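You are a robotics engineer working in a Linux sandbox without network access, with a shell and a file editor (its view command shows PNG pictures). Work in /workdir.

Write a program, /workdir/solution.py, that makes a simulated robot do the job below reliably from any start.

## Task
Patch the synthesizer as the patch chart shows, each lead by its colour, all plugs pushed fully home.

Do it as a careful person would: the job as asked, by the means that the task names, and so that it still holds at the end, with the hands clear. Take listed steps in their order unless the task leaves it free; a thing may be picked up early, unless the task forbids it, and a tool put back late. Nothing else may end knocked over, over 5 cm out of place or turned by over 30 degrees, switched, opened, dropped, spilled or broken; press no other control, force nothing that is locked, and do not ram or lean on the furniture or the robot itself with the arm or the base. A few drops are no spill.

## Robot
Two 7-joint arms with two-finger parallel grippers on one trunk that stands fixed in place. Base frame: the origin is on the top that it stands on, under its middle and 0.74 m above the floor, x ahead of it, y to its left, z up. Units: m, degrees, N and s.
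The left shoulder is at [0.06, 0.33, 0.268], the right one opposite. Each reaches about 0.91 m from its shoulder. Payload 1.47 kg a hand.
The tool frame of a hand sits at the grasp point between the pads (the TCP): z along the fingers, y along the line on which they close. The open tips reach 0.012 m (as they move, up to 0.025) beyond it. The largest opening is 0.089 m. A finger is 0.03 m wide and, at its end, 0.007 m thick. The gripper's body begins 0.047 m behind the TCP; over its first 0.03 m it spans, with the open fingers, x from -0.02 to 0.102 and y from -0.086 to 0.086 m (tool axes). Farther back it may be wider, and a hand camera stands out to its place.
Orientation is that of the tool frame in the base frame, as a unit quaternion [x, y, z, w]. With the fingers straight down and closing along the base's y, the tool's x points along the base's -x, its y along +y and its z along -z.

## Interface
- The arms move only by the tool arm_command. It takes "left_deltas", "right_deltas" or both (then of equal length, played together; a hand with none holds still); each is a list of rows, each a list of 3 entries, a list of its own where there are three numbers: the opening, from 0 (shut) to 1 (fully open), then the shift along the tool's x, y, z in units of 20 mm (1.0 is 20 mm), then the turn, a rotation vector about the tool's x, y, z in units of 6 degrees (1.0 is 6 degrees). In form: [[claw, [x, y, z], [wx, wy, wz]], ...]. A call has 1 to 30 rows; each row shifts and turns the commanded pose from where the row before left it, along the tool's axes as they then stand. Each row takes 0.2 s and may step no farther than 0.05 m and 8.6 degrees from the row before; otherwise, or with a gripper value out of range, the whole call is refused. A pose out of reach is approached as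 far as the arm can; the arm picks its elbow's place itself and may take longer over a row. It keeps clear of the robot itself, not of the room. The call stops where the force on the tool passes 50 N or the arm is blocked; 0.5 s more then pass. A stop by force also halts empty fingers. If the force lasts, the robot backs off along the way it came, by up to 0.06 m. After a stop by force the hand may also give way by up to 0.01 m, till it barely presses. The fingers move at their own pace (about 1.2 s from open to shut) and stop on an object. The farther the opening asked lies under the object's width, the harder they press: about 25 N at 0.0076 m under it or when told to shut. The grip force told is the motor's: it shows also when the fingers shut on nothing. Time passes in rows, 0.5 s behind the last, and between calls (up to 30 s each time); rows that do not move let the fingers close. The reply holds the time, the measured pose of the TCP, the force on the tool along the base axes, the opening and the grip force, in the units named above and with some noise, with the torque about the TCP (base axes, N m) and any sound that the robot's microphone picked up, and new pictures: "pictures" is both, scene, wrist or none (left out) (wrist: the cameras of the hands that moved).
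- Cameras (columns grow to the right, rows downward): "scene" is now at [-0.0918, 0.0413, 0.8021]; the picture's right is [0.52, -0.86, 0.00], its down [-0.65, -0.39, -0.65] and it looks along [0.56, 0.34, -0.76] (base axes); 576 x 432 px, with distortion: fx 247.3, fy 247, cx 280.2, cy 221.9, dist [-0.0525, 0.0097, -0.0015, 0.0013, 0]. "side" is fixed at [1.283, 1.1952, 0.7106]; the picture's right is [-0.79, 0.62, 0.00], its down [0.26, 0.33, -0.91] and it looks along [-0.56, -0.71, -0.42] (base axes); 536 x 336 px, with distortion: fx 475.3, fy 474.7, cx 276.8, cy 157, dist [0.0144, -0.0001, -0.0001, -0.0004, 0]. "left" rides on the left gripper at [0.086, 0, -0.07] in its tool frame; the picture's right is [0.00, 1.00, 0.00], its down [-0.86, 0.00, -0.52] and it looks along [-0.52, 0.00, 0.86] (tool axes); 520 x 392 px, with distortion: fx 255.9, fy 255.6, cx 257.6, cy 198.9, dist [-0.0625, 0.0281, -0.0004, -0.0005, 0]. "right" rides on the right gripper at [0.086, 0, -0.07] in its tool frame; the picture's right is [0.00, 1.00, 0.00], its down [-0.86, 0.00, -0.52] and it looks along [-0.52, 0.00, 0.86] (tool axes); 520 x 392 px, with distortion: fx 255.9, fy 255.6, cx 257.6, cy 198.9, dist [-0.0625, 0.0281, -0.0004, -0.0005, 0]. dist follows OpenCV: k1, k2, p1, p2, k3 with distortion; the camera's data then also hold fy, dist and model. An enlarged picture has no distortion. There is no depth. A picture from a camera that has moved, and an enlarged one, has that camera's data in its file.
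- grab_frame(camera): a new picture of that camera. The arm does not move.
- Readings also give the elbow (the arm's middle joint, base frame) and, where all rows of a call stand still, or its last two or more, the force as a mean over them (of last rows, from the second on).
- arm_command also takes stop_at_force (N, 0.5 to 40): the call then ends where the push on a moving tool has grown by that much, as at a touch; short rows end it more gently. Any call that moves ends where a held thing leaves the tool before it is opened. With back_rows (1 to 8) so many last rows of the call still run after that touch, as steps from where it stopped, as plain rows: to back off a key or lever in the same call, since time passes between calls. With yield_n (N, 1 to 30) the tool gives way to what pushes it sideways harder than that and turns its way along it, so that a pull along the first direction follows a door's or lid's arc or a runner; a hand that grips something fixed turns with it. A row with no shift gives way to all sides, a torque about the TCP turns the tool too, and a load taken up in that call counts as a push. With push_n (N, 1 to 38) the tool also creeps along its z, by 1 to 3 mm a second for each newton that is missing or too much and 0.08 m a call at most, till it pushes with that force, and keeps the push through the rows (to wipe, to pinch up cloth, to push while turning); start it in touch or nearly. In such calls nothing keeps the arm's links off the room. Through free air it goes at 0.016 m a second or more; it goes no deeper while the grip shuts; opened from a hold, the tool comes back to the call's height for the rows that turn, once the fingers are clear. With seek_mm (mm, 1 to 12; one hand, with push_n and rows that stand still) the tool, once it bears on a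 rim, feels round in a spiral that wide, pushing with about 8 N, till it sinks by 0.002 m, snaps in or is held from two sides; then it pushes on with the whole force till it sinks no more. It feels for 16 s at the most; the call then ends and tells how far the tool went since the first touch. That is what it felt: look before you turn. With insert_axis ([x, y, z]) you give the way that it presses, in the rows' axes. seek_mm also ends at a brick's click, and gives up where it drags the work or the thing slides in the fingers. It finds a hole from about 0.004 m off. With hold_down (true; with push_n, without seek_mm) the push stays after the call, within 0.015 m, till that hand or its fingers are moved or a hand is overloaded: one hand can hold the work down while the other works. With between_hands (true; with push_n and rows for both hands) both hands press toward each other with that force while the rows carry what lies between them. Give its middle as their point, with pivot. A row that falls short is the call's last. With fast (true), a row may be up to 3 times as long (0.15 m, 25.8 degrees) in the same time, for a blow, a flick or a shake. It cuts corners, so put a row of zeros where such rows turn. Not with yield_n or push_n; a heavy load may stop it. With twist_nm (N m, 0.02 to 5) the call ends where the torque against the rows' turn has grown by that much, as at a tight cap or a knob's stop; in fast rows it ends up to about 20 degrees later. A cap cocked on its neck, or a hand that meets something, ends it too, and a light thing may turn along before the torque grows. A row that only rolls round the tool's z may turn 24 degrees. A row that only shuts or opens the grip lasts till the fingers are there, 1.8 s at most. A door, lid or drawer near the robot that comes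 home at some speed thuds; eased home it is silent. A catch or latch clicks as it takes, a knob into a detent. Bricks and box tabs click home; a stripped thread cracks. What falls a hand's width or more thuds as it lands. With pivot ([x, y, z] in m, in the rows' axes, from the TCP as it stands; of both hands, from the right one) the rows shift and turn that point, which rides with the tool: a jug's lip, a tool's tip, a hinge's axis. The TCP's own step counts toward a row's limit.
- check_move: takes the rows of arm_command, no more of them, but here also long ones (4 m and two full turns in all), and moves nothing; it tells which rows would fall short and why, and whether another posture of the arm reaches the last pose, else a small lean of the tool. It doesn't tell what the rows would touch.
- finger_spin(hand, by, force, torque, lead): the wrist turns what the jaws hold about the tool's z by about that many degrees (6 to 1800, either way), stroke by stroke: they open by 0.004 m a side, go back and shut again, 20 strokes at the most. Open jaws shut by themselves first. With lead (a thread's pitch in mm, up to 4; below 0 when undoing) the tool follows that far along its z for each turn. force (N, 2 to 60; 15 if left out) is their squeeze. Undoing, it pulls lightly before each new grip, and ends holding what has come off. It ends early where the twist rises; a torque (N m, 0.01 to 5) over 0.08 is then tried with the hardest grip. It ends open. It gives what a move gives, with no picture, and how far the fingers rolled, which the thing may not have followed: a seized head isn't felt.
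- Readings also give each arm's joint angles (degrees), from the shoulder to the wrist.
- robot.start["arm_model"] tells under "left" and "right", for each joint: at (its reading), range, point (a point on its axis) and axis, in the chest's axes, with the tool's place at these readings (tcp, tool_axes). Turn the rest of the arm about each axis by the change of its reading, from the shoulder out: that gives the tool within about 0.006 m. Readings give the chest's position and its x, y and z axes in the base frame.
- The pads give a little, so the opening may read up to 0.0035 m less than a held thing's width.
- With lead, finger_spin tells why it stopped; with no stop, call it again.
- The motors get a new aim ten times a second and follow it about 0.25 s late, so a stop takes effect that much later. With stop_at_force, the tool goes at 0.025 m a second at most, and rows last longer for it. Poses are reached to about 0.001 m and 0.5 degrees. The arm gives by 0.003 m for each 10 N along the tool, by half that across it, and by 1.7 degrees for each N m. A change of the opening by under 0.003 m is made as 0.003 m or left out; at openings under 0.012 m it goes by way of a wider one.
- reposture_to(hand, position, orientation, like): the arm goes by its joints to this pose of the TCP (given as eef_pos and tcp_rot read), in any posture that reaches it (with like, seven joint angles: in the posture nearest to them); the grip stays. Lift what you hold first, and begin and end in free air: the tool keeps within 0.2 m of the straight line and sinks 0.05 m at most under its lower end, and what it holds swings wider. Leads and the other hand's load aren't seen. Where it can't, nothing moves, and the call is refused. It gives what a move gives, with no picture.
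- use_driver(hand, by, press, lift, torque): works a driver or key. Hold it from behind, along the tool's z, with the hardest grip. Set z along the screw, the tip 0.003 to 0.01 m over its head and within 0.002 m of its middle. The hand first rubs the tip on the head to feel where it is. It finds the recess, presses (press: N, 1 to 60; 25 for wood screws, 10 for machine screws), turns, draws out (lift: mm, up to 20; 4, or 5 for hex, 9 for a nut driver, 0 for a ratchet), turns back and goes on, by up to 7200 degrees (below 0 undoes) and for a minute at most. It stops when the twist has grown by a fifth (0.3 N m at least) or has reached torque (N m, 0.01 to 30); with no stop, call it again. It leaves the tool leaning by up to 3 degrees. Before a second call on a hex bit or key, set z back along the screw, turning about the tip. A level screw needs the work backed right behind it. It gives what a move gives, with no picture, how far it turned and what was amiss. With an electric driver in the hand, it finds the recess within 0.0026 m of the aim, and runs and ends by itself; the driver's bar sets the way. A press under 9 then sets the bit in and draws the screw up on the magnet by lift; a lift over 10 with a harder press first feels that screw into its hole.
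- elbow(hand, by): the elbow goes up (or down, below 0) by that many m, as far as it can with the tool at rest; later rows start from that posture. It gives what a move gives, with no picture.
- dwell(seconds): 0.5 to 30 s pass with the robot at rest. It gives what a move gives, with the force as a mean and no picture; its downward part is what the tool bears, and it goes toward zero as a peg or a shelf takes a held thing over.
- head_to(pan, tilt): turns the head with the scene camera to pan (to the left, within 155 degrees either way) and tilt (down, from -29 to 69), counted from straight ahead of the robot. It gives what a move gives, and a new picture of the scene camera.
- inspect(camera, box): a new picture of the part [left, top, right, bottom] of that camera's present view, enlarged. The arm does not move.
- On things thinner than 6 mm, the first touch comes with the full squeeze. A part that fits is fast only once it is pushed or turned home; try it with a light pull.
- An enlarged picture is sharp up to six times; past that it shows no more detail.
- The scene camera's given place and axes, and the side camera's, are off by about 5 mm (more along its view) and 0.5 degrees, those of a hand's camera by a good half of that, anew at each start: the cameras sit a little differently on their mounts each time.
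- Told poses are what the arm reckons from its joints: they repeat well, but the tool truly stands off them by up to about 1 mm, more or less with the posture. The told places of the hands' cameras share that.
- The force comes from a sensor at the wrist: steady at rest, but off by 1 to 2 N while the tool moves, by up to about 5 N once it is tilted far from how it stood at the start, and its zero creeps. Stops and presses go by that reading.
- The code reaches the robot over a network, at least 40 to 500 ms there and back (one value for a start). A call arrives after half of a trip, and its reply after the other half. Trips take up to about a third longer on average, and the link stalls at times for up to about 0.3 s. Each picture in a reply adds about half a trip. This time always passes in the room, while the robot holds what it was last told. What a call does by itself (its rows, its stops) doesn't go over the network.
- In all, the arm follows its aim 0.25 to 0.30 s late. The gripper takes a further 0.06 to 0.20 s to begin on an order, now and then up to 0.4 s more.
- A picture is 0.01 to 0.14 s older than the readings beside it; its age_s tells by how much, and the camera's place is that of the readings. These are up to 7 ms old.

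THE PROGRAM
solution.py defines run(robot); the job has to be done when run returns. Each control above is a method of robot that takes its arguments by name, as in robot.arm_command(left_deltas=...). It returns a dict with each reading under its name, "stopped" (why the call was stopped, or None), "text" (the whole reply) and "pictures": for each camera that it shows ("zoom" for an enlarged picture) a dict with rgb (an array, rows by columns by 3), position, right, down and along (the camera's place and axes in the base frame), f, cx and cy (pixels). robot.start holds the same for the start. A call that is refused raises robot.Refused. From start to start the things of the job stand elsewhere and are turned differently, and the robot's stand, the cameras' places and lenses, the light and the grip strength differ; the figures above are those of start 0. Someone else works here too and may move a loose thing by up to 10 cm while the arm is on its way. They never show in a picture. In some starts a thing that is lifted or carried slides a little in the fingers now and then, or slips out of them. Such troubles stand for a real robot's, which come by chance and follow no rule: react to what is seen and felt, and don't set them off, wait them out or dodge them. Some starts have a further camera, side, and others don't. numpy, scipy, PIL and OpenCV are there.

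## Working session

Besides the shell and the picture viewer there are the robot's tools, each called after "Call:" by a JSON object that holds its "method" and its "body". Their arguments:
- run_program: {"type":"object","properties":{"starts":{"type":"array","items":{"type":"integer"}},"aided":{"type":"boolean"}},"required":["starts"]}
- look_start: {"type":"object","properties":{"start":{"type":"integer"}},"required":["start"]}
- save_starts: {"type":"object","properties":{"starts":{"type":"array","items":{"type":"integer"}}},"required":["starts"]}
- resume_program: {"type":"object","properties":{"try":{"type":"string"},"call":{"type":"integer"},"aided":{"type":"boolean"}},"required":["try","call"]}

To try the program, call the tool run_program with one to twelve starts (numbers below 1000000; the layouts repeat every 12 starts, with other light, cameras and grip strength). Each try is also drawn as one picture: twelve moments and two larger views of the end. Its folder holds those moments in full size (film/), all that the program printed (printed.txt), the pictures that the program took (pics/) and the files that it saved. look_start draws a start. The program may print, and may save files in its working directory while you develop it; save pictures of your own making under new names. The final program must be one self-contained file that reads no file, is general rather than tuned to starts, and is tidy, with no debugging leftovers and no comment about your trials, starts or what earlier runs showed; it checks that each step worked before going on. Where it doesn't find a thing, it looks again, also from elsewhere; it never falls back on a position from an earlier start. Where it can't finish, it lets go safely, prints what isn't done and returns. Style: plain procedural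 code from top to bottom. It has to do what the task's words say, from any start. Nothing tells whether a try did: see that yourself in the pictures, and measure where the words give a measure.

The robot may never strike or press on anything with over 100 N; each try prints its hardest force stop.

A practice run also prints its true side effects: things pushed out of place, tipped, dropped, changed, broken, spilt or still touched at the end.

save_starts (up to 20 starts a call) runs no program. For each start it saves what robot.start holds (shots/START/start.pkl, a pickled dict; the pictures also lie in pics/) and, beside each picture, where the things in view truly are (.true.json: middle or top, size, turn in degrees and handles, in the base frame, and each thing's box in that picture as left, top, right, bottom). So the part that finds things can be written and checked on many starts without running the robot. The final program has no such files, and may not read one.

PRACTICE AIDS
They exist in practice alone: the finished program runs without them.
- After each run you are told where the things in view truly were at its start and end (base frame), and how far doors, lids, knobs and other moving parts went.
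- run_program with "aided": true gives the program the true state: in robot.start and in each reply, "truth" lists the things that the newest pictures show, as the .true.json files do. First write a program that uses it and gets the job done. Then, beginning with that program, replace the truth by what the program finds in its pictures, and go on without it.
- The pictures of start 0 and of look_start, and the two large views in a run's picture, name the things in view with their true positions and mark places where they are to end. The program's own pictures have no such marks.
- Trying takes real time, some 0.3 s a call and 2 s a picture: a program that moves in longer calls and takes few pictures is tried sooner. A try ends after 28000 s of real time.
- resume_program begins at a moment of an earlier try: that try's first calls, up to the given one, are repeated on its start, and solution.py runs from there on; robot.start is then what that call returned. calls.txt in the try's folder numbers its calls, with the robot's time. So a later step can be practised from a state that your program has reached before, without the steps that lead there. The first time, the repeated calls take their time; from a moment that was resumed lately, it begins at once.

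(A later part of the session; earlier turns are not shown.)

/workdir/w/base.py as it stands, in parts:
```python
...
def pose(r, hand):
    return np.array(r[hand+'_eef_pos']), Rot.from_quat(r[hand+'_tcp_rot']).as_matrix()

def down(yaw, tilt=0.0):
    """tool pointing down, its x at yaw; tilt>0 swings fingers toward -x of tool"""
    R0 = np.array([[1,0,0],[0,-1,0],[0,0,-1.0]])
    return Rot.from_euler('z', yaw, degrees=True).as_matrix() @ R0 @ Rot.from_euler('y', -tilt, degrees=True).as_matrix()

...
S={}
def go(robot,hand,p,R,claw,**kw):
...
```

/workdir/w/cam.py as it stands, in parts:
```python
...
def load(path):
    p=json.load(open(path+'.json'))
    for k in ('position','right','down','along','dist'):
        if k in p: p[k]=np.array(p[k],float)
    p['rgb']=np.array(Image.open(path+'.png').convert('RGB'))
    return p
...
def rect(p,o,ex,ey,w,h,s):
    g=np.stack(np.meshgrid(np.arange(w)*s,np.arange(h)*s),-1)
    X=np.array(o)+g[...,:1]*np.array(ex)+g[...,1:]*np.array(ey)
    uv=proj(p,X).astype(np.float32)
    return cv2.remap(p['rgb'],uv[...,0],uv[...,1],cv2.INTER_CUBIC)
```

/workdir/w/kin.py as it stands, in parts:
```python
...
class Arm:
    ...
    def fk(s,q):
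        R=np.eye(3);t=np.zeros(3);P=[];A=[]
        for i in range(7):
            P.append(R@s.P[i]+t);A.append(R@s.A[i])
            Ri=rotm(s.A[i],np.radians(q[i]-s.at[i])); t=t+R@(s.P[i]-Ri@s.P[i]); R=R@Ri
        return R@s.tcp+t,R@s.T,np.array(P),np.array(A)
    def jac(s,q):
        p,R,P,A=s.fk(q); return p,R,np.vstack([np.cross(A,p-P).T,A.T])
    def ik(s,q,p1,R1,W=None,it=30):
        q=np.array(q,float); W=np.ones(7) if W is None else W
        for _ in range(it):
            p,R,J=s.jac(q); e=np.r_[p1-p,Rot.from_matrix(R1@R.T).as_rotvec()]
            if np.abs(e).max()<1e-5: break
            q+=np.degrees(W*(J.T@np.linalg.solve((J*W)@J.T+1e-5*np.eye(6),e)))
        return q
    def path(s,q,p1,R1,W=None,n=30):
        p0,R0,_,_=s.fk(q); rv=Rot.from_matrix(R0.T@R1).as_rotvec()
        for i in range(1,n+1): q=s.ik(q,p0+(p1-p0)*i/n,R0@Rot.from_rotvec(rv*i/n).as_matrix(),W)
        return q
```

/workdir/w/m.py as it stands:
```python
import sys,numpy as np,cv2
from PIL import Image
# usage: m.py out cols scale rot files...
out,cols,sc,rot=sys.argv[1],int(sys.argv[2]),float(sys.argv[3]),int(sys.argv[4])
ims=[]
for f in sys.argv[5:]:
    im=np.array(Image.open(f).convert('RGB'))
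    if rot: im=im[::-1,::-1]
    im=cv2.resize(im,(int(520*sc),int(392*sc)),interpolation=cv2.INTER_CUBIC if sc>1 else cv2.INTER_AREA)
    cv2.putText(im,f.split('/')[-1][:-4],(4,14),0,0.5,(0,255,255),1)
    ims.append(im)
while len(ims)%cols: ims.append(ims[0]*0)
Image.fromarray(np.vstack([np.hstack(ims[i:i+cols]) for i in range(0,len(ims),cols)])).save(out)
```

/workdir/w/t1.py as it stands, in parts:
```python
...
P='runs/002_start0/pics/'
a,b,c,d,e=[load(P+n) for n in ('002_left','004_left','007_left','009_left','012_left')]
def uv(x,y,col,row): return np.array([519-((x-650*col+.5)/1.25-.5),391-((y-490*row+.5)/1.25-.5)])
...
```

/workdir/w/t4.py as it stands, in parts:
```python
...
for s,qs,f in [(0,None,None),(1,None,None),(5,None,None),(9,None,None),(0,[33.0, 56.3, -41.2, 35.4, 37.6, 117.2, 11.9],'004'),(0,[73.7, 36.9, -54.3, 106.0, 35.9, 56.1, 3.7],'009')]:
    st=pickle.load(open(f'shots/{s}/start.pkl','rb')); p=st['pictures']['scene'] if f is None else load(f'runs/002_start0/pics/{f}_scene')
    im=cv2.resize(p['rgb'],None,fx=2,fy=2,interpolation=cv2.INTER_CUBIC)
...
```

View /workdir/w/a.png

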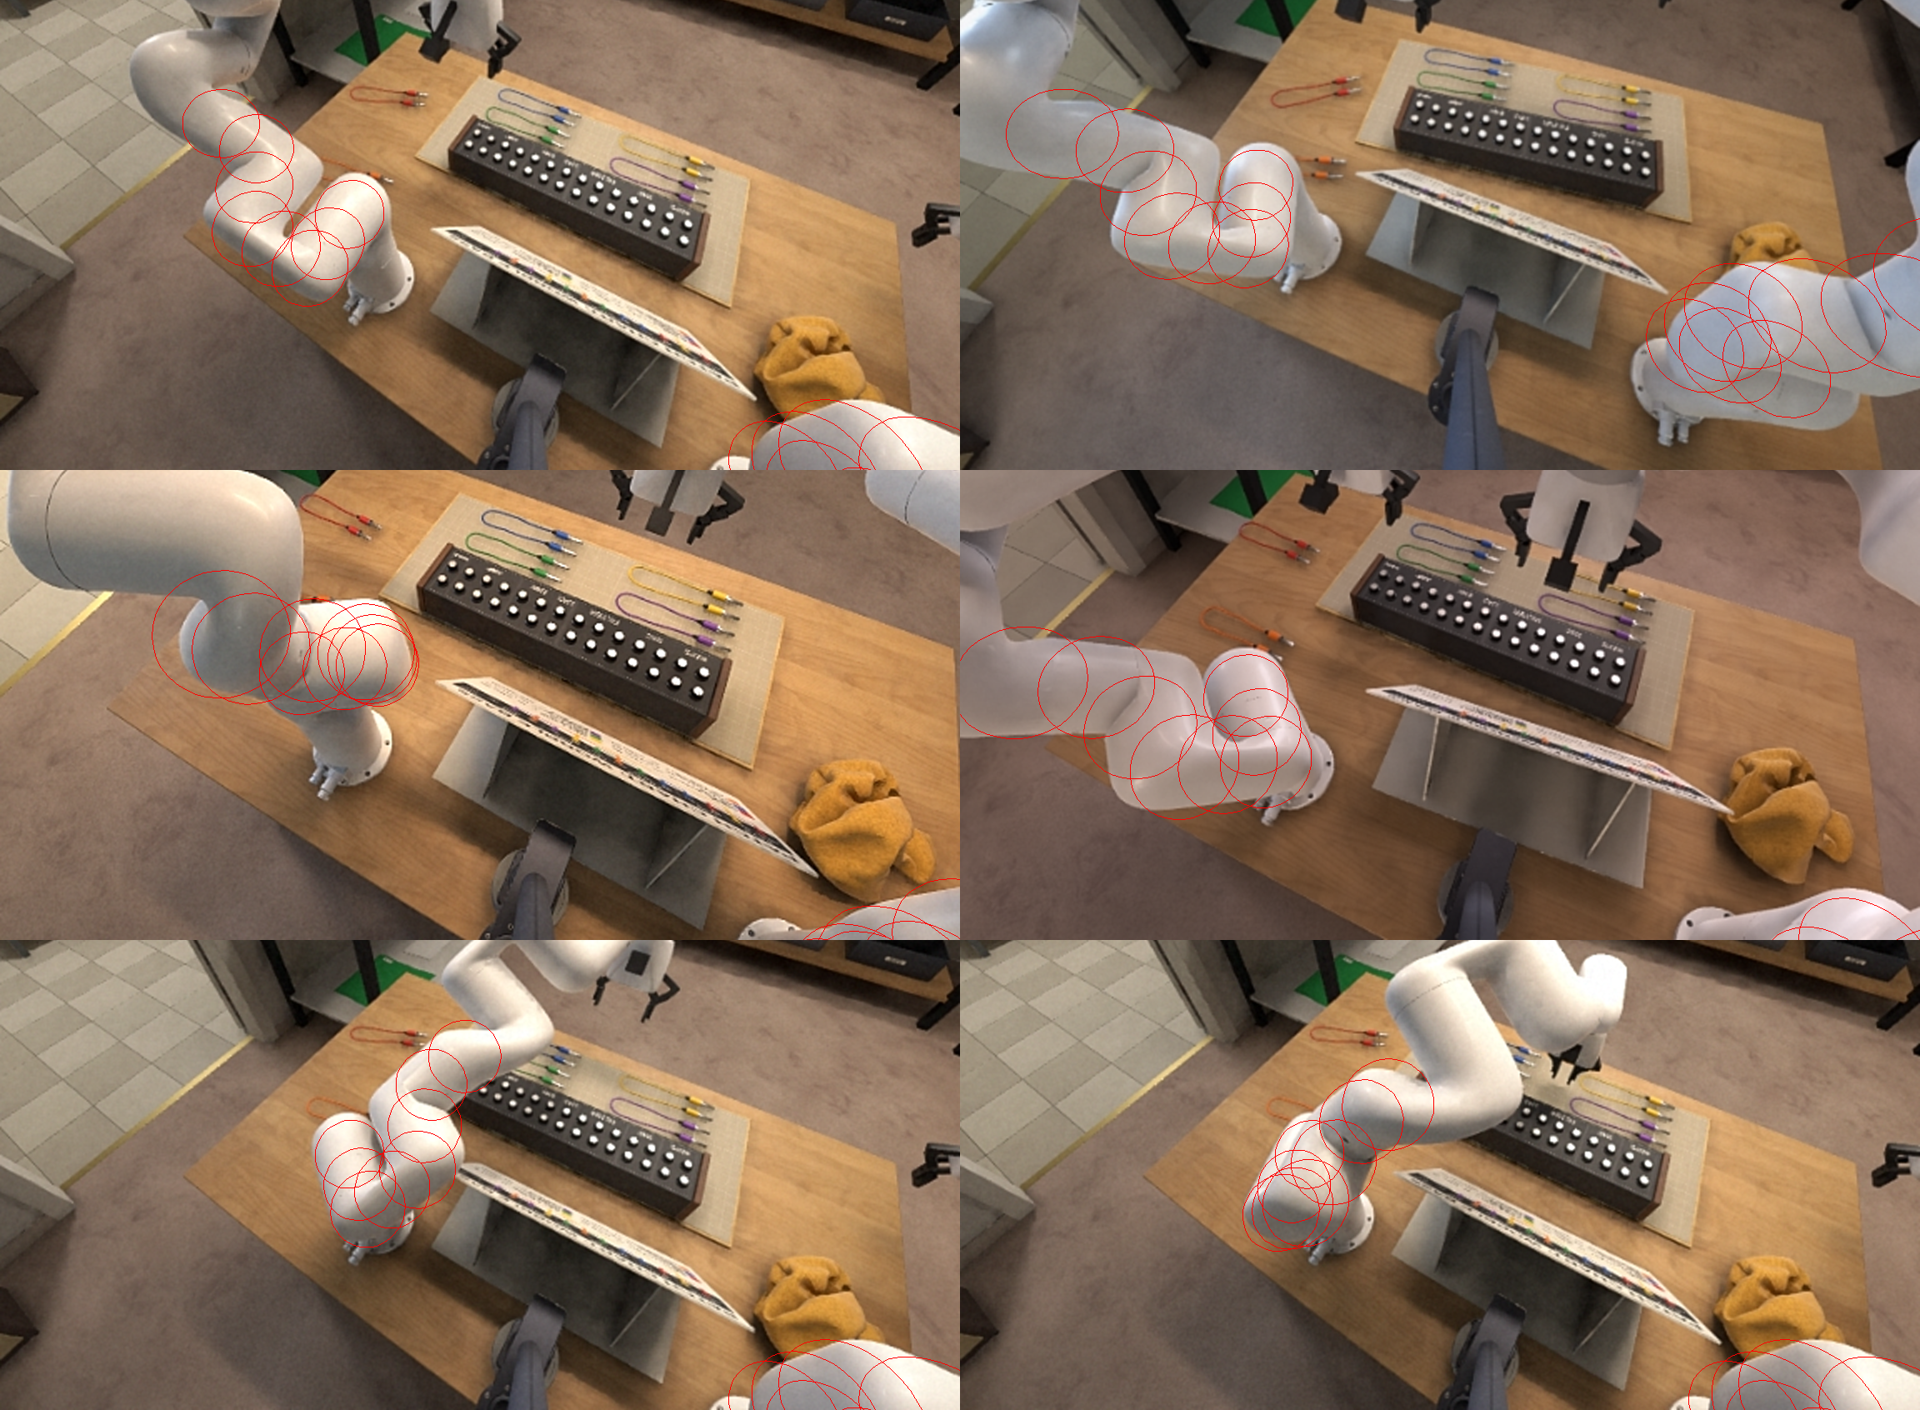

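```bash
cd /workdir; cat > w/t5.py <<'E'
import sys; sys.path.insert(0,'w')
from kin import *; from base import down
np.set_printoptions(precision=3,suppress=True,linewidth=200)
st=pickle.load(open('shots/0/start.pkl','rb')); a=Arm(st,'left')
PT=np.array([(0,0),(0.05,0),(0.09,0),(0.09,0.035),(0.09,0.07),(0.09,0.105),(0.045,0.06),(0.045,0.13),(0,0.06),(0,0.11),(0,0.16),(0,0.22),(0,0.28)])
def clear(q,corner):
    h=-np.radians(q[0]); t=np.radians(q[1])
    u=np.array([np.sin(t)*np.cos(h),np.sin(t)*np.sin(h),np.cos(t)]); w=np.array([np.sin(h),-np.cos(h),0])
    B=np.array([0.06,0.33,0.268])+PT[:,:1]*w+PT[:,1:]*u
    o=np.array(corner); dn=np.array([0.42,0,-0.906])
    d=B-o; y=np.minimum(d[:,1],0); s=np.clip(d@dn,0,0.29)
    return np.linalg.norm(d-y[:,None]*[0,1,0]-s[:,None]*dn,axis=1).min()-0.05
print(clear([33,56.3],[0.103,0.217,0.263]),clear([45.2,55.1],[0.103,0.217,0.263]),clear([63.2,72],[0.1126,0.2066,0.261]))
for corner in ([0.137,0.249,0.263],[0.10,0.235,0.263],[0.105,0.205,0.263]):
  print(corner)
  print('   ',*['%4d'%j for j in range(-60,121,10)])
  for j2 in range(-60,91,10):
    print('%3d'%j2,*['%4d'%(1000*clear([j1,j2],corner)) for j1 in range(-60,121,10)])
def family(q,p,R):
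    out=[q]
    for sg in (1,-1):
        qq=q.copy(); prev=None
        for i in range(40):
            J=a.jac(qq)[2]; n=np.linalg.svd(J)[2][-1]
            if prev is None: n*=sg
            elif n@prev<0: n=-n
            prev=n; qq=a.ik(qq+n*6,p,R); out.append(qq)
    return out
corner=[0.12,0.24,0.263]
for x in (0.48,0.56,0.64):
  for y in (0.4,0.3,0.2,0.15,0.1,0.05,0,-0.05,-0.1):
    p=np.array([x,y,0.03]);R=down(0)
    q=a.path(np.array([73.7, 36.9, -54.3, 106.0, 35.9, 56.1, 3.7]),p,R,n=8)
    if np.linalg.norm(a.fk(q)[0]-p)>1e-3: print(x,y,'unreachable'); continue
    F=[f for f in family(q,p,R) if 10<f[0]<170 and abs(f[2])<170 and abs(f[4])<170 and f[1]>0]; c=[clear(f,corner) for f in F]; i=np.argmax(c)
    print(x,y,'nominal %.3f'%clear(q,corner),q.round(),'best %.3f'%c[i],F[i].round())
E
python3 w/t5.py
```

```text
0.011803690448147892 0.022923765897862505 0.0010988390890279767
[0.137, 0.249, 0.263]
     -60  -50  -40  -30  -20  -10    0   10   20   30   40   50   60   70   80   90  100  110  120
-60  -21  -24  -26  -17   -3   11   27   41   50   58   61   61   61   61   61   61   61   61   61
-50  -17  -24  -26  -17   -3   11   27   41   50   58   61   61   61   61   61   61   61   61   61
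-40  -13  -24  -26  -17   -3   11   27   41   50   58   61   61   61   61   61   61   61   61   61
-30  -13  -24  -26  -17   -3   11   27   41   50   58   61   61   61   61   61   61   61   61   61
-20  -13  -24  -26  -17   -3   11   27   41   50   58   61   61   61   61   61   61   61   61   61
-10  -13  -24  -26  -17   -3   11   27   41   50   58   61   61   61   61   61   61   61   61   61
  0  -13  -24  -26  -17   -3   11   27   41   50   58   61   61   61   61   61   61   61   61   61
 10  -13  -24  -26  -17   -3   11   27   41   50   58   61   61   61   61   61   61   61   61   61
 20  -13  -24  -26  -17   -3   11   25   39   50   57   60   60   60   61   61   61   61   61   61
 30  -13  -24  -26  -17   -3    6   19   33   40   46   49   49   50   52   55   58   61   61   61
 40  -13  -24  -26  -17   -9    0   13   25   30   36   39   39   40   43   46   51   57   61   61
 50  -13  -24  -26  -17  -14   -5    5   13   19   26   29   29   30   34   39   45   51   59   61
 60  -13  -24  -26  -20  -20  -11   -6    1    9   16   13   12   16   24   32   39   47   56   61
 70  -13  -24  -26  -23  -25  -20  -18   -9   -6    0   -4   -6    0    9   22   34   43   53   61
 80  -13  -24  -26  -26  -30  -31  -31  -25  -24  -20  -22  -24  -17   -9    8   30   41   51   61
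 90  -13  -24  -26  -28  -33  -39  -41  -38  -39  -36  -41  -41  -44  -44  -21   27   40   50   60
[0.1, 0.235, 0.263]
     -60  -50  -40  -30  -20  -10    0   10   20   30   40   50   60   70   80   90  100  110  120
-60  -10  -21  -25  -31  -35  -24   -9    6   21   33   41   50   53   53   53   53   53   53   53
-50   -4  -15  -20  -31  -35  -24   -9    6   21   33   41   50   53   53   53   53   53   53   53
-40    1   -9  -18  -31  -35  -24   -9    6   21   33   41   50   53   53   53   53   53   53   53
-30    7   -3  -18  -31  -35  -24   -9    6   21   33   41   50   53   53   53   53   53   53   53
-20   11   -3  -18  -31  -35  -24   -9    6   21   33   41   50   53   53   53   53   53   53   53
-10   11   -3  -18  -31  -35  -24   -9    6   21   33   41   50   53   53   53   53   53   53   53
  0   11   -3  -18  -31  -35  -24   -9    6   21   33   41   50   53   53   53   53   53   53   53
 10   11   -3  -18  -31  -35  -24   -9    6   21   33   41   50   53   53   53   53   53   53   53
 20   11   -3  -18  -31  -35  -24   -9    6   20   33   41   50   53   52   53   53   53   53   53
 30   11   -3  -18  -31  -35  -24   -9    2   14   28   34   40   42   42   43   45   47   51   53
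 40   11   -3  -18  -31  -35  -24  -13   -3    9   19   23   29   32   32   33   35   39   44   49
 50   11   -3  -18  -31  -35  -24  -19   -9    3    9   13   19   22   21   23   26   31   37   44
 60   11   -3  -18  -31  -35  -24  -24  -15   -7    0    2   10   11   10   14   18   24   31   39
 70   11   -3  -18  -31  -35  -27  -30  -21  -19   -9   -6    0   -5   -7   -2    8   18   27   36
 80   11   -3  -18  -31  -35  -30  -36  -28  -31  -26  -20  -21  -22  -25  -17   -3   13   23   33
 90   11   -3  -18  -31  -35  -33  -41  -35  -42  -42  -31  -39  -35  -44  -44   -9    9   21   32
[0.105, 0.205, 0.263]
     -60  -50  -40  -30  -20  -10    0   10   20   30   40   50   60   70   80   90  100  110  120
-60   -1   -2   -5   -2   -6   -2    7   20   36   51   66   74   82   82   82   82   82   82   82
-50   10    4   -1   -2   -6   -2    7   20   36   51   66   74   82   82   82   82   82   82   82
-40   21    9    2   -2   -6   -2    7   20   36   51   66   74   82   82   82   82   82   82   82
-30   27   15    7   -2   -6   -2    7   20   36   51   66   74   82   82   82   82   82   82   82
-20   33   21    7   -2   -6   -2    7   20   36   51   66   74   82   82   82   82   82   82   82
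-10   36   21    7   -2   -6   -2    7   20   36   51   66   74   82   82   82   82   82   82   82
  0   36   21    7   -2   -6   -2    7   20   36   51   66   74   82   82   82   82   82   82   82
 10   36   21    7   -2   -6   -2    7   20   36   51   66   74   82   82   82   82   82   82   82
 20   36   21    7   -2   -6   -2    7   20   33   47   62   70   77   78   78   79   80   82   82
 30   36   21    7   -2   -6   -2    6   15   27   41   54   60   67   67   68   69   71   75   79
 40   36   21    7   -2   -6   -2    2    9   21   31   44   50   57   57   57   59   63   67   72
 50   36   21    7   -2   -6   -2   -1    4   10   19   32   39   41   39   41   47   55   60   67
 60   36   21    7   -2   -6   -2   -5   -2   -1    7   16   21   23   20   23   30   41   54   62
 70   36   21    7   -2   -6   -4   -9  -11  -13   -8    0    0    4    1    5   15   29   45   58
 80   36   21    7   -2   -6   -5  -11  -19  -23  -26  -16  -22  -15  -16  -12    3   20   38   56
 90   36   21    7   -2   -6   -6  -13  -23  -30  -44  -27  -43  -30  -39  -43   -4   16   35   54
0.48 0.4 nominal 0.050 [ 51.  27. -58. 136.  40.  36. -38.] best 0.055 [ 42.  21. -50. 137.  31.  33. -32.]
0.48 0.3 nominal 0.051 [ 65.  26. -59. 137.  40.  36. -24.] best 0.058 [ 50.  18. -44. 138.  25.  31. -14.]
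0.48 0.2 nominal 0.050 [ 75.  28. -56. 133.  40.  38. -12.] best 0.058 [ 52.  19. -34. 135.  20.  31.   3.]
0.48 0.15 nominal 0.048 [ 78.  31. -54. 129.  41.  39.  -6.] best 0.058 [ 45.  19. -21. 131.  13.  32.  14.]
0.48 0.1 nominal 0.046 [ 80.  34. -52. 124.  41.  42.  -0.] best 0.056 [ 44.  22. -15. 126.  10.  33.  21.]
0.48 0.05 nominal 0.043 [ 82.  37. -50. 118.  42.  44.   5.] best 0.052 [ 47.  25. -13. 120.  10.  35.  27.]
0.48 0 nominal 0.040 [ 82.  41. -48. 111.  42.  47.  11.] best 0.048 [ 45.  29.  -7. 113.   6.  38.  34.]
0.48 -0.05 nominal 0.036 [ 82.  45. -46. 103.  42.  51.  16.] best 0.043 [ 47.  34.  -5. 105.   4.  41.  39.]
0.48 -0.1 nominal 0.031 [ 81.  50. -45.  93.  42.  55.  21.] best 0.038 [45. 39.  1. 95. -1. 46. 46.]
0.56 0.4 nominal 0.037 [ 41.  38. -52. 118.  43.  45. -37.] best 0.037 [ 36.  34. -46. 118.  37.  42. -33.]
0.56 0.3 nominal 0.039 [ 53.  37. -52. 119.  43.  45. -26.] best 0.045 [ 45.  32. -42. 120.  34.  40. -20.]
0.56 0.2 nominal 0.037 [ 62.  39. -50. 115.  43.  46. -14.] best 0.047 [ 44.  30. -31. 117.  24.  39.  -2.]
0.56 0.15 nominal 0.036 [ 65.  41. -49. 111.  43.  48.  -8.] best 0.046 [ 45.  31. -26. 113.  21.  40.   5.]
0.56 0.1 nominal 0.033 [ 67.  44. -48. 107.  43.  49.  -3.] best 0.044 [ 44.  33. -21. 109.  18.  41.  13.]
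0.56 0.05 nominal 0.031 [ 69.  47. -47. 101.  42.  52.   3.] best 0.041 [ 44.  36. -16. 103.  14.  43.  20.]
0.56 0 nominal 0.027 [ 69.  50. -46.  93.  42.  55.   9.] best 0.037 [ 45.  40. -14.  95.  13.  46.  26.]
0.56 -0.05 nominal 0.023 [ 69.  55. -44.  84.  42.  58.  14.] best 0.032 [44. 45. -9. 86.  8. 50. 33.]
0.56 -0.1 nominal 0.015 [ 68.  60. -43.  73.  41.  63.  21.] best 0.026 [45. 51. -6. 75.  6. 55. 38.]
0.64 0.4 nominal 0.019 [ 32.  49. -48.  97.  44.  54. -33.] best 0.022 [ 17.  40. -28.  99.  24.  47. -22.]
0.64 0.3 nominal 0.027 [ 42.  48. -48.  98.  44.  53. -23.] best 0.027 [ 40.  47. -44.  99.  40.  52. -22.]
0.64 0.2 nominal 0.026 [ 50.  50. -47.  95.  43.  55. -13.] best 0.031 [ 43.  45. -37.  95.  33.  51.  -8.]
0.64 0.15 nominal 0.024 [ 52.  52. -46.  91.  43.  56.  -7.] best 0.030 [ 43.  46. -32.  92.  29.  51.  -0.]
0.64 0.1 nominal 0.022 [ 54.  54. -45.  85.  43.  58.  -2.] best 0.029 [ 43.  47. -28.  87.  26.  52.   7.]
0.64 0.05 nominal 0.016 [ 55.  58. -44.  79.  42.  61.   4.] best 0.026 [ 44.  51. -26.  80.  25.  55.  12.]
0.64 0 nominal 0.009 [ 55.  62. -43.  69.  42.  64.  10.] best 0.022 [ 43.  55. -21.  71.  20.  58.  20.]
0.64 -0.05 nominal -0.002 [ 54.  67. -42.  57.  41.  69.  17.] best 0.015 [ 41.  61. -15.  58.  15.  63.  27.]
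0.64 -0.1 nominal -0.017 [ 47.  78. -40.  31.  40.  78.  27.] best -0.005 [35. 73.  5. 33. -5. 73. 38.]
```

```bash
cd /workdir; cat > w/t6.py <<'E'
import sys; sys.path.insert(0,'w')
from cam import *
P='runs/002_start0/pics/'
z=load(P+'011_zoom'); a=load(P+'006_zoom'); b=load(P+'009_left')
ims=[]
for p in (z,a,b):
    im=rect(p,[0.505,0.135,0.019],[0,1,0],[1,0,0],1000,700,0.0001)
    for y in range(0,1000,100): cv2.line(im,(y,0),(y,700),(0,255,255),1); cv2.putText(im,'%d'%(135+y/10),(y,12),0,0.4,(0,255,255))
    for y in range(50,700,100): cv2.line(im,(0,y),(1000,y),(0,255,255),1); cv2.putText(im,'%d'%(505+y/10),(0,y),0,0.4,(0,255,255))
    ims.append(im)
c=load(P+'008_zoom')
im=rect(c,[0.452,0.03,0.08],[-0.02,1,0],[0,0,-1],1000,700,0.0001)
for y in range(0,1000,100): cv2.line(im,(y,0),(y,700),(0,255,255),1); cv2.putText(im,'%d'%(30+y/10),(y,12),0,0.4,(0,255,255))
for y in range(0,700,100): cv2.line(im,(0,y),(1000,y),(0,255,255),1); cv2.putText(im,'%d'%(80-y/10),(0,y),0,0.4,(0,255,255))
ims.append(im)
Image.fromarray(np.vstack([np.hstack(ims[i:i+2]) for i in (0,2)])).save('w/a.png')
E
python3 w/t6.py
```

```text
(no output)
```

View /workdir/w/a.png

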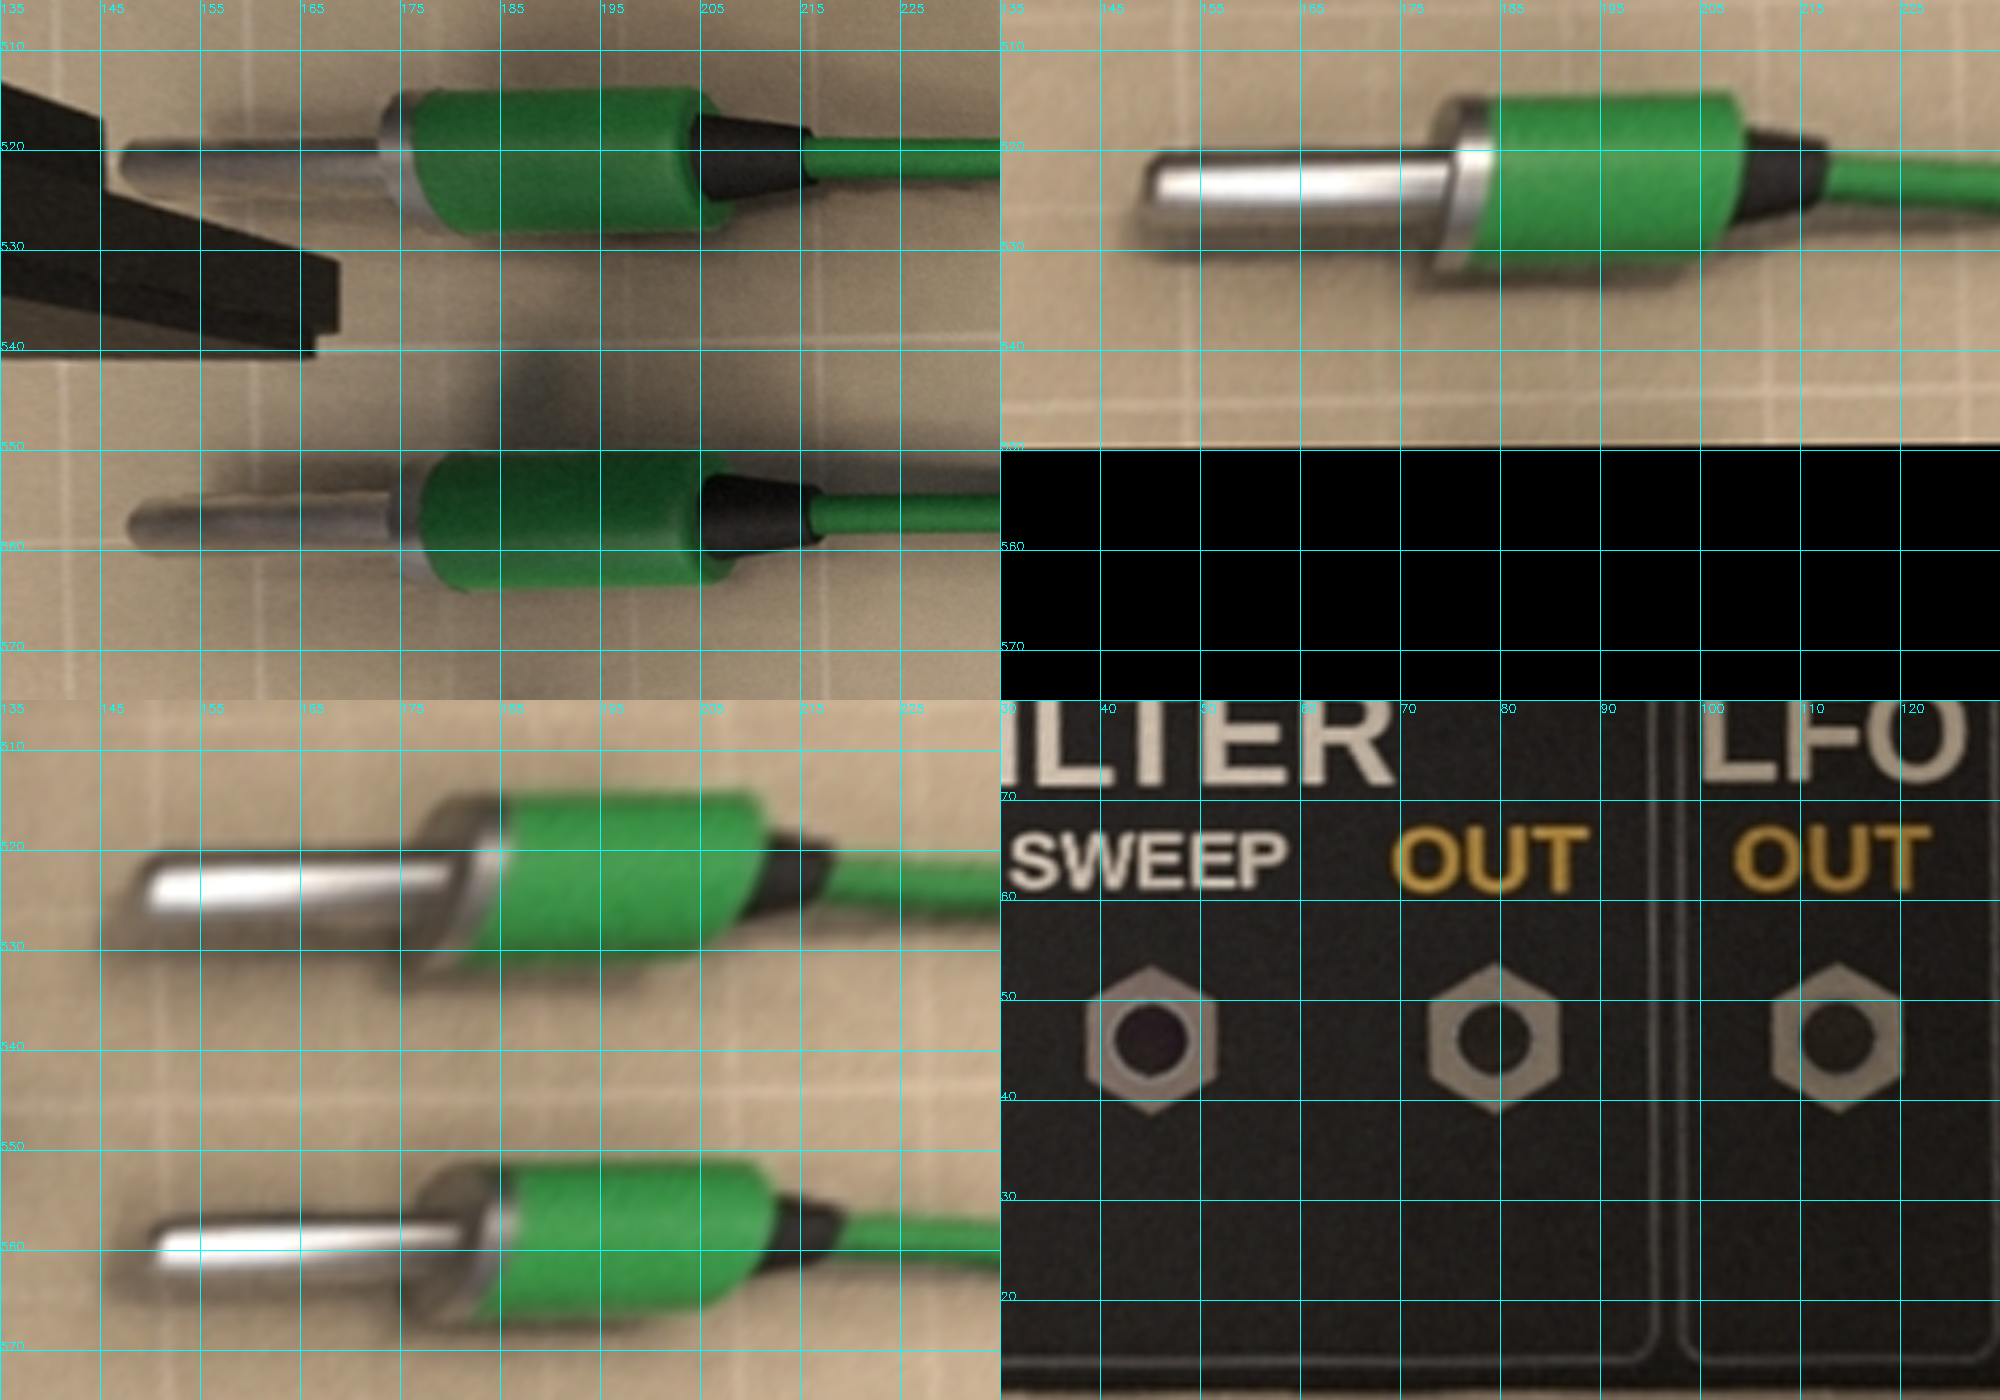

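```bash
cd /workdir; cat w/base.py > solution.py; sed -n '3,$p' w/kin.py >> solution.py; cat >> solution.py <<'E'
def swivel(robot,a,hand,j1):
    r=S['r'];q=np.array(r[hand+'_joint angles']);p,R=pose(r,hand)
    pm,Rm,_,_=a.fk(q)
    W=np.array([0,1,1,1,1,1,1.])
    for t in np.linspace(q[0],j1,12)[1:]:
        q[0]=t;q=a.ik(q,pm,Rm,W)
    r=S['r']=robot.reposture_to(hand=hand,position=list(p),orientation=r[hand+'_tcp_rot'],like=list(q))
    print('swivel',q.round(1),r[hand+'_joint angles'],r['time'],r[hand+'_eef_pos'],r['text'][-300:])
def side(robot,X,h=45):
    p=robot.start['pictures']['side'];c=np.array([p['right'],p['down'],p['along']])@(np.array(X)-p['position'])
    u,v=p['cx']+p['f']*c[0]/c[2],p['cy']+p['f']*c[1]/c[2]
    robot.inspect(camera='side',box=[int(u-h*1.6),int(v-h),int(u+h*1.6),int(v+h)])
def run(robot):
    S['r']=robot.start
    a=Arm(robot.start,'left')
    t0=time.time()
    swivel(robot,a,'left',65)
    go(robot,'left',[0.45,0.3,0.3],down(-90),1)
    go(robot,'left',[0.55,0.2,0.2],down(0),0.3)
    swivel(robot,a,'left',45)
    go(robot,'left',[0.557,0.197,0.08],down(91),0.3,pictures='wrist')
    go(robot,'left',[0.557,0.197,0.045],down(91),0.3,pictures='wrist')
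    r=go(robot,'left',[0.557,0.197,0.02],down(91),0.3,stop_at_force=3,step=0.002,pictures='wrist')
    print(r['text'])
    z=r['left_eef_pos'][2]
    go(robot,'left',[0.557,0.197,z+0.002],down(91),0.3)
    r=S['r']=robot.arm_command(left_deltas=[[0,[0,0,0],[0,0,0]]],pictures='wrist'); print(r['text'])
    robot.inspect(camera='left',box=[170,150,346,282])
    side(robot,[0.55,0.2,0.03])
    go(robot,'left',[0.557,0.197,0.09],down(91),0,pictures='wrist')
    robot.inspect(camera='left',box=[170,150,346,282])
    side(robot,[0.55,0.2,0.06])
    yaw=1.2; n=np.array([np.cos(np.radians(yaw)),np.sin(np.radians(yaw)),0])
    J=np.array([0.4515,0.0453,0.0465]); dz=z+0.002-0.019
    go(robot,'left',J+n*0.065+[0,0,0.045],down(yaw),0,pictures='wrist')
    go(robot,'left',J+n*0.056+[0,0,dz],down(yaw),0,pictures='wrist')
    robot.inspect(camera='left',box=[170,200,346,332])
    side(robot,J,25)
    side(robot,J+[0.05,0.1,0],60)
    for i in range(14):
        r=S['r']=robot.arm_command(left_deltas=[[0,[-0.15,0,0],[0,0,0]]]+[[0,[0,0,0],[0,0,0]]]*2)
        print(r['left_eef_pos'],r['left_contact_force'],r['left_wrist_torque'],r['left_grip_width'],r['stopped'],r['text'].split('head pan')[1][20:])
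        if r['left_contact_force'][0]>35: break
    robot.inspect(camera='left',box=[170,200,346,332])
    side(robot,J,25)
    r=S['r']=robot.arm_command(left_deltas=[[0.25,[0,0,0],[0,0,0]]],pictures='wrist'); print(r['text'])
    go(robot,'left',J+n*0.05+[0,0,0.08],down(yaw),0.25,pictures='wrist')
    go(robot,'left',J+n*0.1+[0,0.05,0.2],down(yaw),1,pictures='both')
    side(robot,J+[0.05,0.1,0],60)
    print(time.time()-t0)
E
```

```text
(no output)
```

Call:
{"method": "run_program", "body": {"starts": [0], "aided": true}}

```text
start 0: the program ran to its end; ended at 50 s after 39 calls; force stops 0; side effects: none; picture: runs/003_start0/film.png
truly, at the start (base frame, m): red patch lead middle [0.441, 0.655, 0.003]; red patch plug middle [0.497, 0.558, 0.007], turned -8.0 degrees; red patch plug middle [0.464, 0.545, 0.007], turned -150.0 degrees; yellow patch lead middle [0.617, -0.027, 0.015]; yellow patch plug middle [0.638, -0.137, 0.019], turned -7.0 degrees; yellow patch plug middle [0.602, -0.138, 0.019], turned -167.0 degrees; blue patch lead middle [0.612, 0.293, 0.015]; blue patch plug middle [0.632, 0.183, 0.019], turned -14.0 degrees; blue patch plug middle [0.596, 0.182, 0.019], turned -145.0 degrees; green patch lead middle [0.536, 0.292, 0.015]; green patch plug middle [0.557, 0.181, 0.019], turned -13.0 degrees; green patch plug middle [0.521, 0.18, 0.019], turned -160.0 degrees; orange patch lead middle [0.2, 0.58, 0.003]; orange patch plug middle [0.239, 0.475, 0.007], turned 2.0 degrees; orange patch plug middle [0.204, 0.468, 0.007], turned -157.0 degrees; purple patch lead middle [0.542, -0.028, 0.015]
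truly, at the end (base frame, m): red patch lead middle [0.441, 0.655, 0.003]; red patch plug middle [0.497, 0.558, 0.007], turned -8.0 degrees; red patch plug middle [0.464, 0.545, 0.007], turned -150.0 degrees; yellow patch lead middle [0.617, -0.027, 0.015]; yellow patch plug middle [0.638, -0.137, 0.019], turned -141.0 degrees; yellow patch plug middle [0.602, -0.138, 0.019], turned -168.0 degrees; blue patch lead middle [0.599, 0.26, 0.015]; blue patch plug middle [0.639, 0.165, 0.019], turned -171.0 degrees; blue patch plug middle [0.597, 0.138, 0.019], turned 6.0 degrees; green patch lead middle [0.574, 0.115, 0.031]; green patch plug middle [0.46, 0.044, 0.048], turned -60.0 degrees; green patch plug middle [0.478, 0.163, 0.019], turned -77.0 degrees; orange patch lead middle [0.2, 0.58, 0.003]; orange patch plug middle [0.239, 0.475, 0.007], turned 2.0 degrees; orange patch plug middle [0.204, 0.468, 0.007], turned -157.0 degrees; purple patch lead middle [0.542, -0.028, 0.015]
 [48.3, 23.6, -17.9, 110.9, 9.5, 46.8, 27.0] [0.3, 0.3, -0.3] 0.0141 23.0
go left [0.5075 0.0465 0.0669] err [-0.3 -0.4 -0.7] [ 0.11  0.12 -0.06] None [48.4, 24.8, -16.9, 113.8, 10.2, 42.8, 26.5] [0.1, 0.1, -0.3] 0.0141 24.3
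[0.5043, 0.0463, 0.0673] [-0.1, 0.1, -0.4] [0.0, -0.02, 0.0] 0.0141 None 
[0.5014, 0.0462, 0.0669] [0.1, 0.2, -0.3] [-0.02, 0.0, 0.0] 0.0141 None 
[0.4989, 0.0454, 0.0676] [2.0, -0.4, 1.5] [-0.03, 0.02, 0.04] 0.0141 None 
[0.4948, 0.0449, 0.0676] [1.4, -1.9, 1.8] [-0.06, 0.06, 0.1] 0.0141 None 
[0.4924, 0.0449, 0.0677] [1.6, -2.3, 1.8] [-0.04, 0.09, 0.12] 0.0141 None 
[0.4912, 0.0448, 0.0677] [3.4, -2.1, 1.4] [-0.05, 0.02, 0.12] 0.0141 None 
[0.4895, 0.0452, 0.0681] [6.2, -3.2, 0.2] [-0.09, -0.11, 0.19] 0.0141 None 
[0.4856, 0.0451, 0.0679] [5.5, -3.0, 0.1] [-0.09, -0.1, 0.17] 0.0141 None 
[0.4841, 0.0452, 0.0682] [7.2, -2.9, -0.8] [-0.1, -0.13, 0.16] 0.0141 None 
[0.4828, 0.0454, 0.0685] [11.2, -4.0, -2.7] [-0.11, -0.3, 0.21] 0.0141 None 
[0.4825, 0.0455, 0.0686] [16.7, -4.9, -3.8] [-0.13, -0.35, 0.15] 0.0141 None 
[0.481, 0.045, 0.0689] [18.5, -5.4, -4.6] [-0.14, -0.33, 0.11] 0.0141 None 
[0.4774, 0.0451, 0.0688] [18.3, -5.1, -4.4] [-0.1, -0.24, 0.01] 0.0141 None 
[0.4754, 0.045, 0.0688] [20.6, -5.7, -5.4] [-0.14, -0.3, -0.04] 0.0141 None 
time: 46.7
left_eef_pos: [0.4753, 0.0451, 0.0685]
left_tcp_rot: [1.0, 0.009, 0.011, 0.005]
left_contact_force: [-0.2, 0.3, -0.1]
left_mean force: [0.13, -0.01, 0.02]
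left_wrist_torque: [-0.05, -0.03, 0.0]
left_grip_width: 0.0224
left_finger_force: 0.1
left_joint angles: [52.7, 19.9, -18.6, 121.5, 9.6, 38.7, 28.8]
left_elbow: [0.1619, 0.2239, 0.527]
right_eef_pos: [0.5204, -0.4979, 0.1796]
right_tcp_rot: [-0.003, 1.0, -0.002, -0.001]
right_contact_force: [-0.1, -0.2, 0.2]
right_mean force: [-0.15, 0.0, 0.02]
right_wrist_torque: [0.01, -0.03, 0.0]
right_grip_width: 0.0888
right_finger_force: 0.0
right_joint angles: [2.7, 7.3, -23.5, 117.2, 3.2, 56.2, 157.4]
right_elbow: [0.146, -0.3471, 0.5531]
left joints allow a turn about the tool's z of: [250.0, -180.0]
chest position: [-0.0001, -0.0001, 0.2681]
chest axes: [[1.0, 0.0, 0.0], [0.0, 1.0, 0.0], [0.0, 0.0, 1.0]]
head pan, tilt: [31.2, 49.5]
go left [0.5015 0.0463 0.1265] err [-9.   0.1 -2.2] [ 0.59 -1.48  0.05] None [51.1, 17.9, -19.4, 112.9, 7.8, 52.1, 28.7] [-0.3, 0.1, 0.0] 0.0224 47.9
go left [0.5515 0.0974 0.2465] err [ 0.   0.3 -0.7] [0.11 0.   0.17] None [44.7, 14.5, -22.0, 96.9, 5.7, 69.7, 22.5] [-0.1, 0.1, -0.2] 0.0888 49.5
89.08914566040039
```

```bash
cd /workdir; p=runs/003_start0; grep -v '^right\|^chest\|^head' $p/printed.txt | head -60; ls $p/pics | grep png | tr '\n' ' '; python3 w/m.py w/a.png 4 0.95 1 $(ls $p/pics/*left.png $p/pics/*zoom.png | sort | tail -n +2)
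```

```text
swivel [  65.   -50.9  -35.1  126.6  -26.7   97.6 -142.8] [63.6, -50.0, -34.6, 126.7, -26.0, 97.0, -143.6] 1.3 [0.3475, 0.3055, 0.3532] 0, 0.0, -0.01]
go left [0.45 0.3  0.3 ] err [0.2 0.8 1.2] [-0.32  0.16  0.  ] None [47.8, -21.7, -36.9, 121.6, -13.0, 76.6, -74.0] [-0.1, 0.1, 0.2] 0.0888 4.4
go left [0.55 0.2  0.2 ] err [ 0.4 -0.4  0. ] [0.23 0.23 0.  ] None [44.0, 9.8, -30.7, 111.3, 5.5, 60.2, 10.9] [-0.2, 0.0, 0.1] 0.0269 7.5
swivel [ 45.    9.9 -31.8 111.3   5.7  60.2  10.7] [44.0, 9.7, -30.7, 111.4, 5.5, 60.1, 10.7] 8.5 [0.55, 0.1996, 0.1999] 1, 0.0, -0.01]
go left [0.557 0.197 0.08 ] err [0.2 0.7 0.2] [-0.24  0.08 -0.46] None [51.6, 25.1, -38.9, 116.7, 21.8, 45.2, 91.3] [0.1, 0.1, 0.2] 0.0269 11.6
go left [0.557 0.197 0.045] err [0.4 0.3 0.3] [ 0.16 -0.16  0.11] None [48.8, 29.3, -35.5, 116.8, 25.7, 41.7, 88.1] [-0.2, 0.2, 0.2] 0.0269 12.7
go left [0.557 0.197 0.02 ] err [ 0.2 -0.4 17.4] [ 0.24 -0.08  0.11] stopped in row 6 (left hand): the force on the tool changed by as much as was asked; the commanded pose now lies on the row's line, as far along as the tool got [48.4, 30.2, -34.8, 116.9, 26.4, 40.8, 87.6] [-0.5, -0.2, 0.9] 0.0269 14.7
time: 14.7
left_eef_pos: [0.5572, 0.1966, 0.0374]
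left_tcp_rot: [0.702, 0.713, -0.002, -0.001]
left_contact_force: [-0.5, -0.2, 0.9]
left_wrist_torque: [0.02, -0.03, 0.01]
left_grip_width: 0.0269
left_finger_force: 0.0
left_joint angles: [48.4, 30.2, -34.8, 116.9, 26.4, 40.8, 87.6]
left_elbow: [0.2049, 0.2121, 0.4991]
left joints allow a turn about the tool's z of: [320.0, -110.0]
stopped in row 6 (left hand): the force on the tool changed by as much as was asked; the commanded pose now lies on the row's line, as far along as the tool got
go left [0.557  0.197  0.0394] err [-0.3  0.2 -0.2] [-0.24  0.08  0.11] None [48.9, 29.7, -35.2, 117.5, 26.0, 40.3, 88.0] [0.0, 0.2, -0.2] 0.0269 15.8
time: 17.3
left_eef_pos: [0.5566, 0.1974, 0.0389]
left_tcp_rot: [0.702, 0.713, 0.002, 0.001]
left_contact_force: [0.1, 0.1, -0.2]
left_mean force: [0.05, 0.21, -0.19]
left_wrist_torque: [-0.02, 0.01, 0.0]
left_grip_width: 0.0141
left_finger_force: 24.7
left_joint angles: [48.9, 29.8, -35.2, 117.5, 26.0, 40.3, 88.0]
left_elbow: [0.203, 0.2119, 0.5011]
left joints allow a turn about the tool's z of: [320.0, -110.0]
go left [0.557 0.197 0.09 ] err [ 0.  -0.2  0.6] [ 0.24 -0.08  0.11] None [51.4, 23.9, -38.8, 116.1, 20.5, 47.0, 91.5] [-0.3, -0.1, -0.3] 0.0141 19.2
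go left [0.5165 0.0467 0.0915] err [ 0.7 -0.5 -0.3] [ 0.11  0.12 -0.4 ] None [48.3, 23.6, -17.9, 110.9, 9.5, 46.8, 27.0] [0.3, 0.3, -0.3] 0.0141 23.0
go left [0.5075 0.0465 0.0669] err [-0.3 -0.4 -0.7] [ 0.11  0.12 -0.06] None [48.4, 24.8, -16.9, 113.8, 10.2, 42.8, 26.5] [0.1, 0.1, -0.3] 0.0141 24.3
[0.5043, 0.0463, 0.0673] [-0.1, 0.1, -0.4] [0.0, -0.02, 0.0] 0.0141 None 
[0.5014, 0.0462, 0.0669] [0.1, 0.2, -0.3] [-0.02, 0.0, 0.0] 0.0141 None 
[0.4989, 0.0454, 0.0676] [2.0, -0.4, 1.5] [-0.03, 0.02, 0.04] 0.0141 None 
[0.4948, 0.0449, 0.0676] [1.4, -1.9, 1.8] [-0.06, 0.06, 0.1] 0.0141 None 
[0.4924, 0.0449, 0.0677] [1.6, -2.3, 1.8] [-0.04, 0.09, 0.12] 0.0141 None 
[0.4912, 0.0448, 0.0677] [3.4, -2.1, 1.4] [-0.05, 0.02, 0.12] 0.0141 None 
[0.4895, 0.0452, 0.0681] [6.2, -3.2, 0.2] [-0.09, -0.11, 0.19] 0.0141 None 
[0.4856, 0.0451, 0.0679] [5.5, -3.0, 0.1] [-0.09, -0.1, 0.17] 0.0141 None 
[0.4841, 0.0452, 0.0682] [7.2, -2.9, -0.8] [-0.1, -0.13, 0.16] 0.0141 None 
[0.4828, 0.0454, 0.0685] [11.2, -4.0, -2.7] [-0.11, -0.3, 0.21] 0.0141 None 
[0.4825, 0.0455, 0.0686] [16.7, -4.9, -3.8] [-0.13, -0.35, 0.15] 0.0141 None 
[0.481, 0.045, 0.0689] [18.5, -5.4, -4.6] [-0.14, -0.33, 0.11] 0.0141 None 
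[0.4774, 0.0451, 0.0688] [18.3, -5.1, -4.4] [-0.1, -0.24, 0.01] 0.0141 None 
[0.4754, 0.045, 0.0688] [20.6, -5.7, -5.4] [-0.14, -0.3, -0.04] 0.0141 None 
time: 46.7
left_eef_pos: [0.4753, 0.0451, 0.0685]
left_tcp_rot: [1.0, 0.009, 0.011, 0.005]
left_contact_force: [-0.2, 0.3, -0.1]
left_mean force: [0.13, -0.01, 0.02]
left_wrist_torque: [-0.05, -0.03, 0.0]
left_grip_width: 0.0224
left_finger_force: 0.1
left_joint angles: [52.7, 19.9, -18.6, 121.5, 9.6, 38.7, 28.8]
left_elbow: [0.1619, 0.2239, 0.527]
left joints allow a turn about the tool's z of: [250.0, -180.0]
go left [0.5015 0.0463 0.1265] err [-9.   0.1 -2.2] [ 0.59 -1.48  0.05] None [51.1, 17.9, -19.4, 112.9, 7.8, 52.1, 28.7] [-0.3, 0.1, 0.0] 0.0224 47.9
go left [0.5515 0.0974 0.2465] err [ 0.   0.3 -0.7] [0.11 0.   0.17] None [44.7, 14.5, -22.0, 96.9, 5.7, 69.7, 22.5] [-0.1, 0.1, -0.2] 0.0888 49.5
000_left.png 000_right.png 000_scene.png 000_side.png 006_left.png 007_left.png 009_left.png 011_left.png 012_zoom.png 013_zoom.png 015_left.png 016_zoom.png 017_zoom.png 018_left.png 020_left.png 021_zoom.png 022_zoom.png 023_zoom.png 041_zoom.png 042_zoom.png 043_left.png 045_left.png 046_left.png 046_scene.png 047_zoom.png 
```

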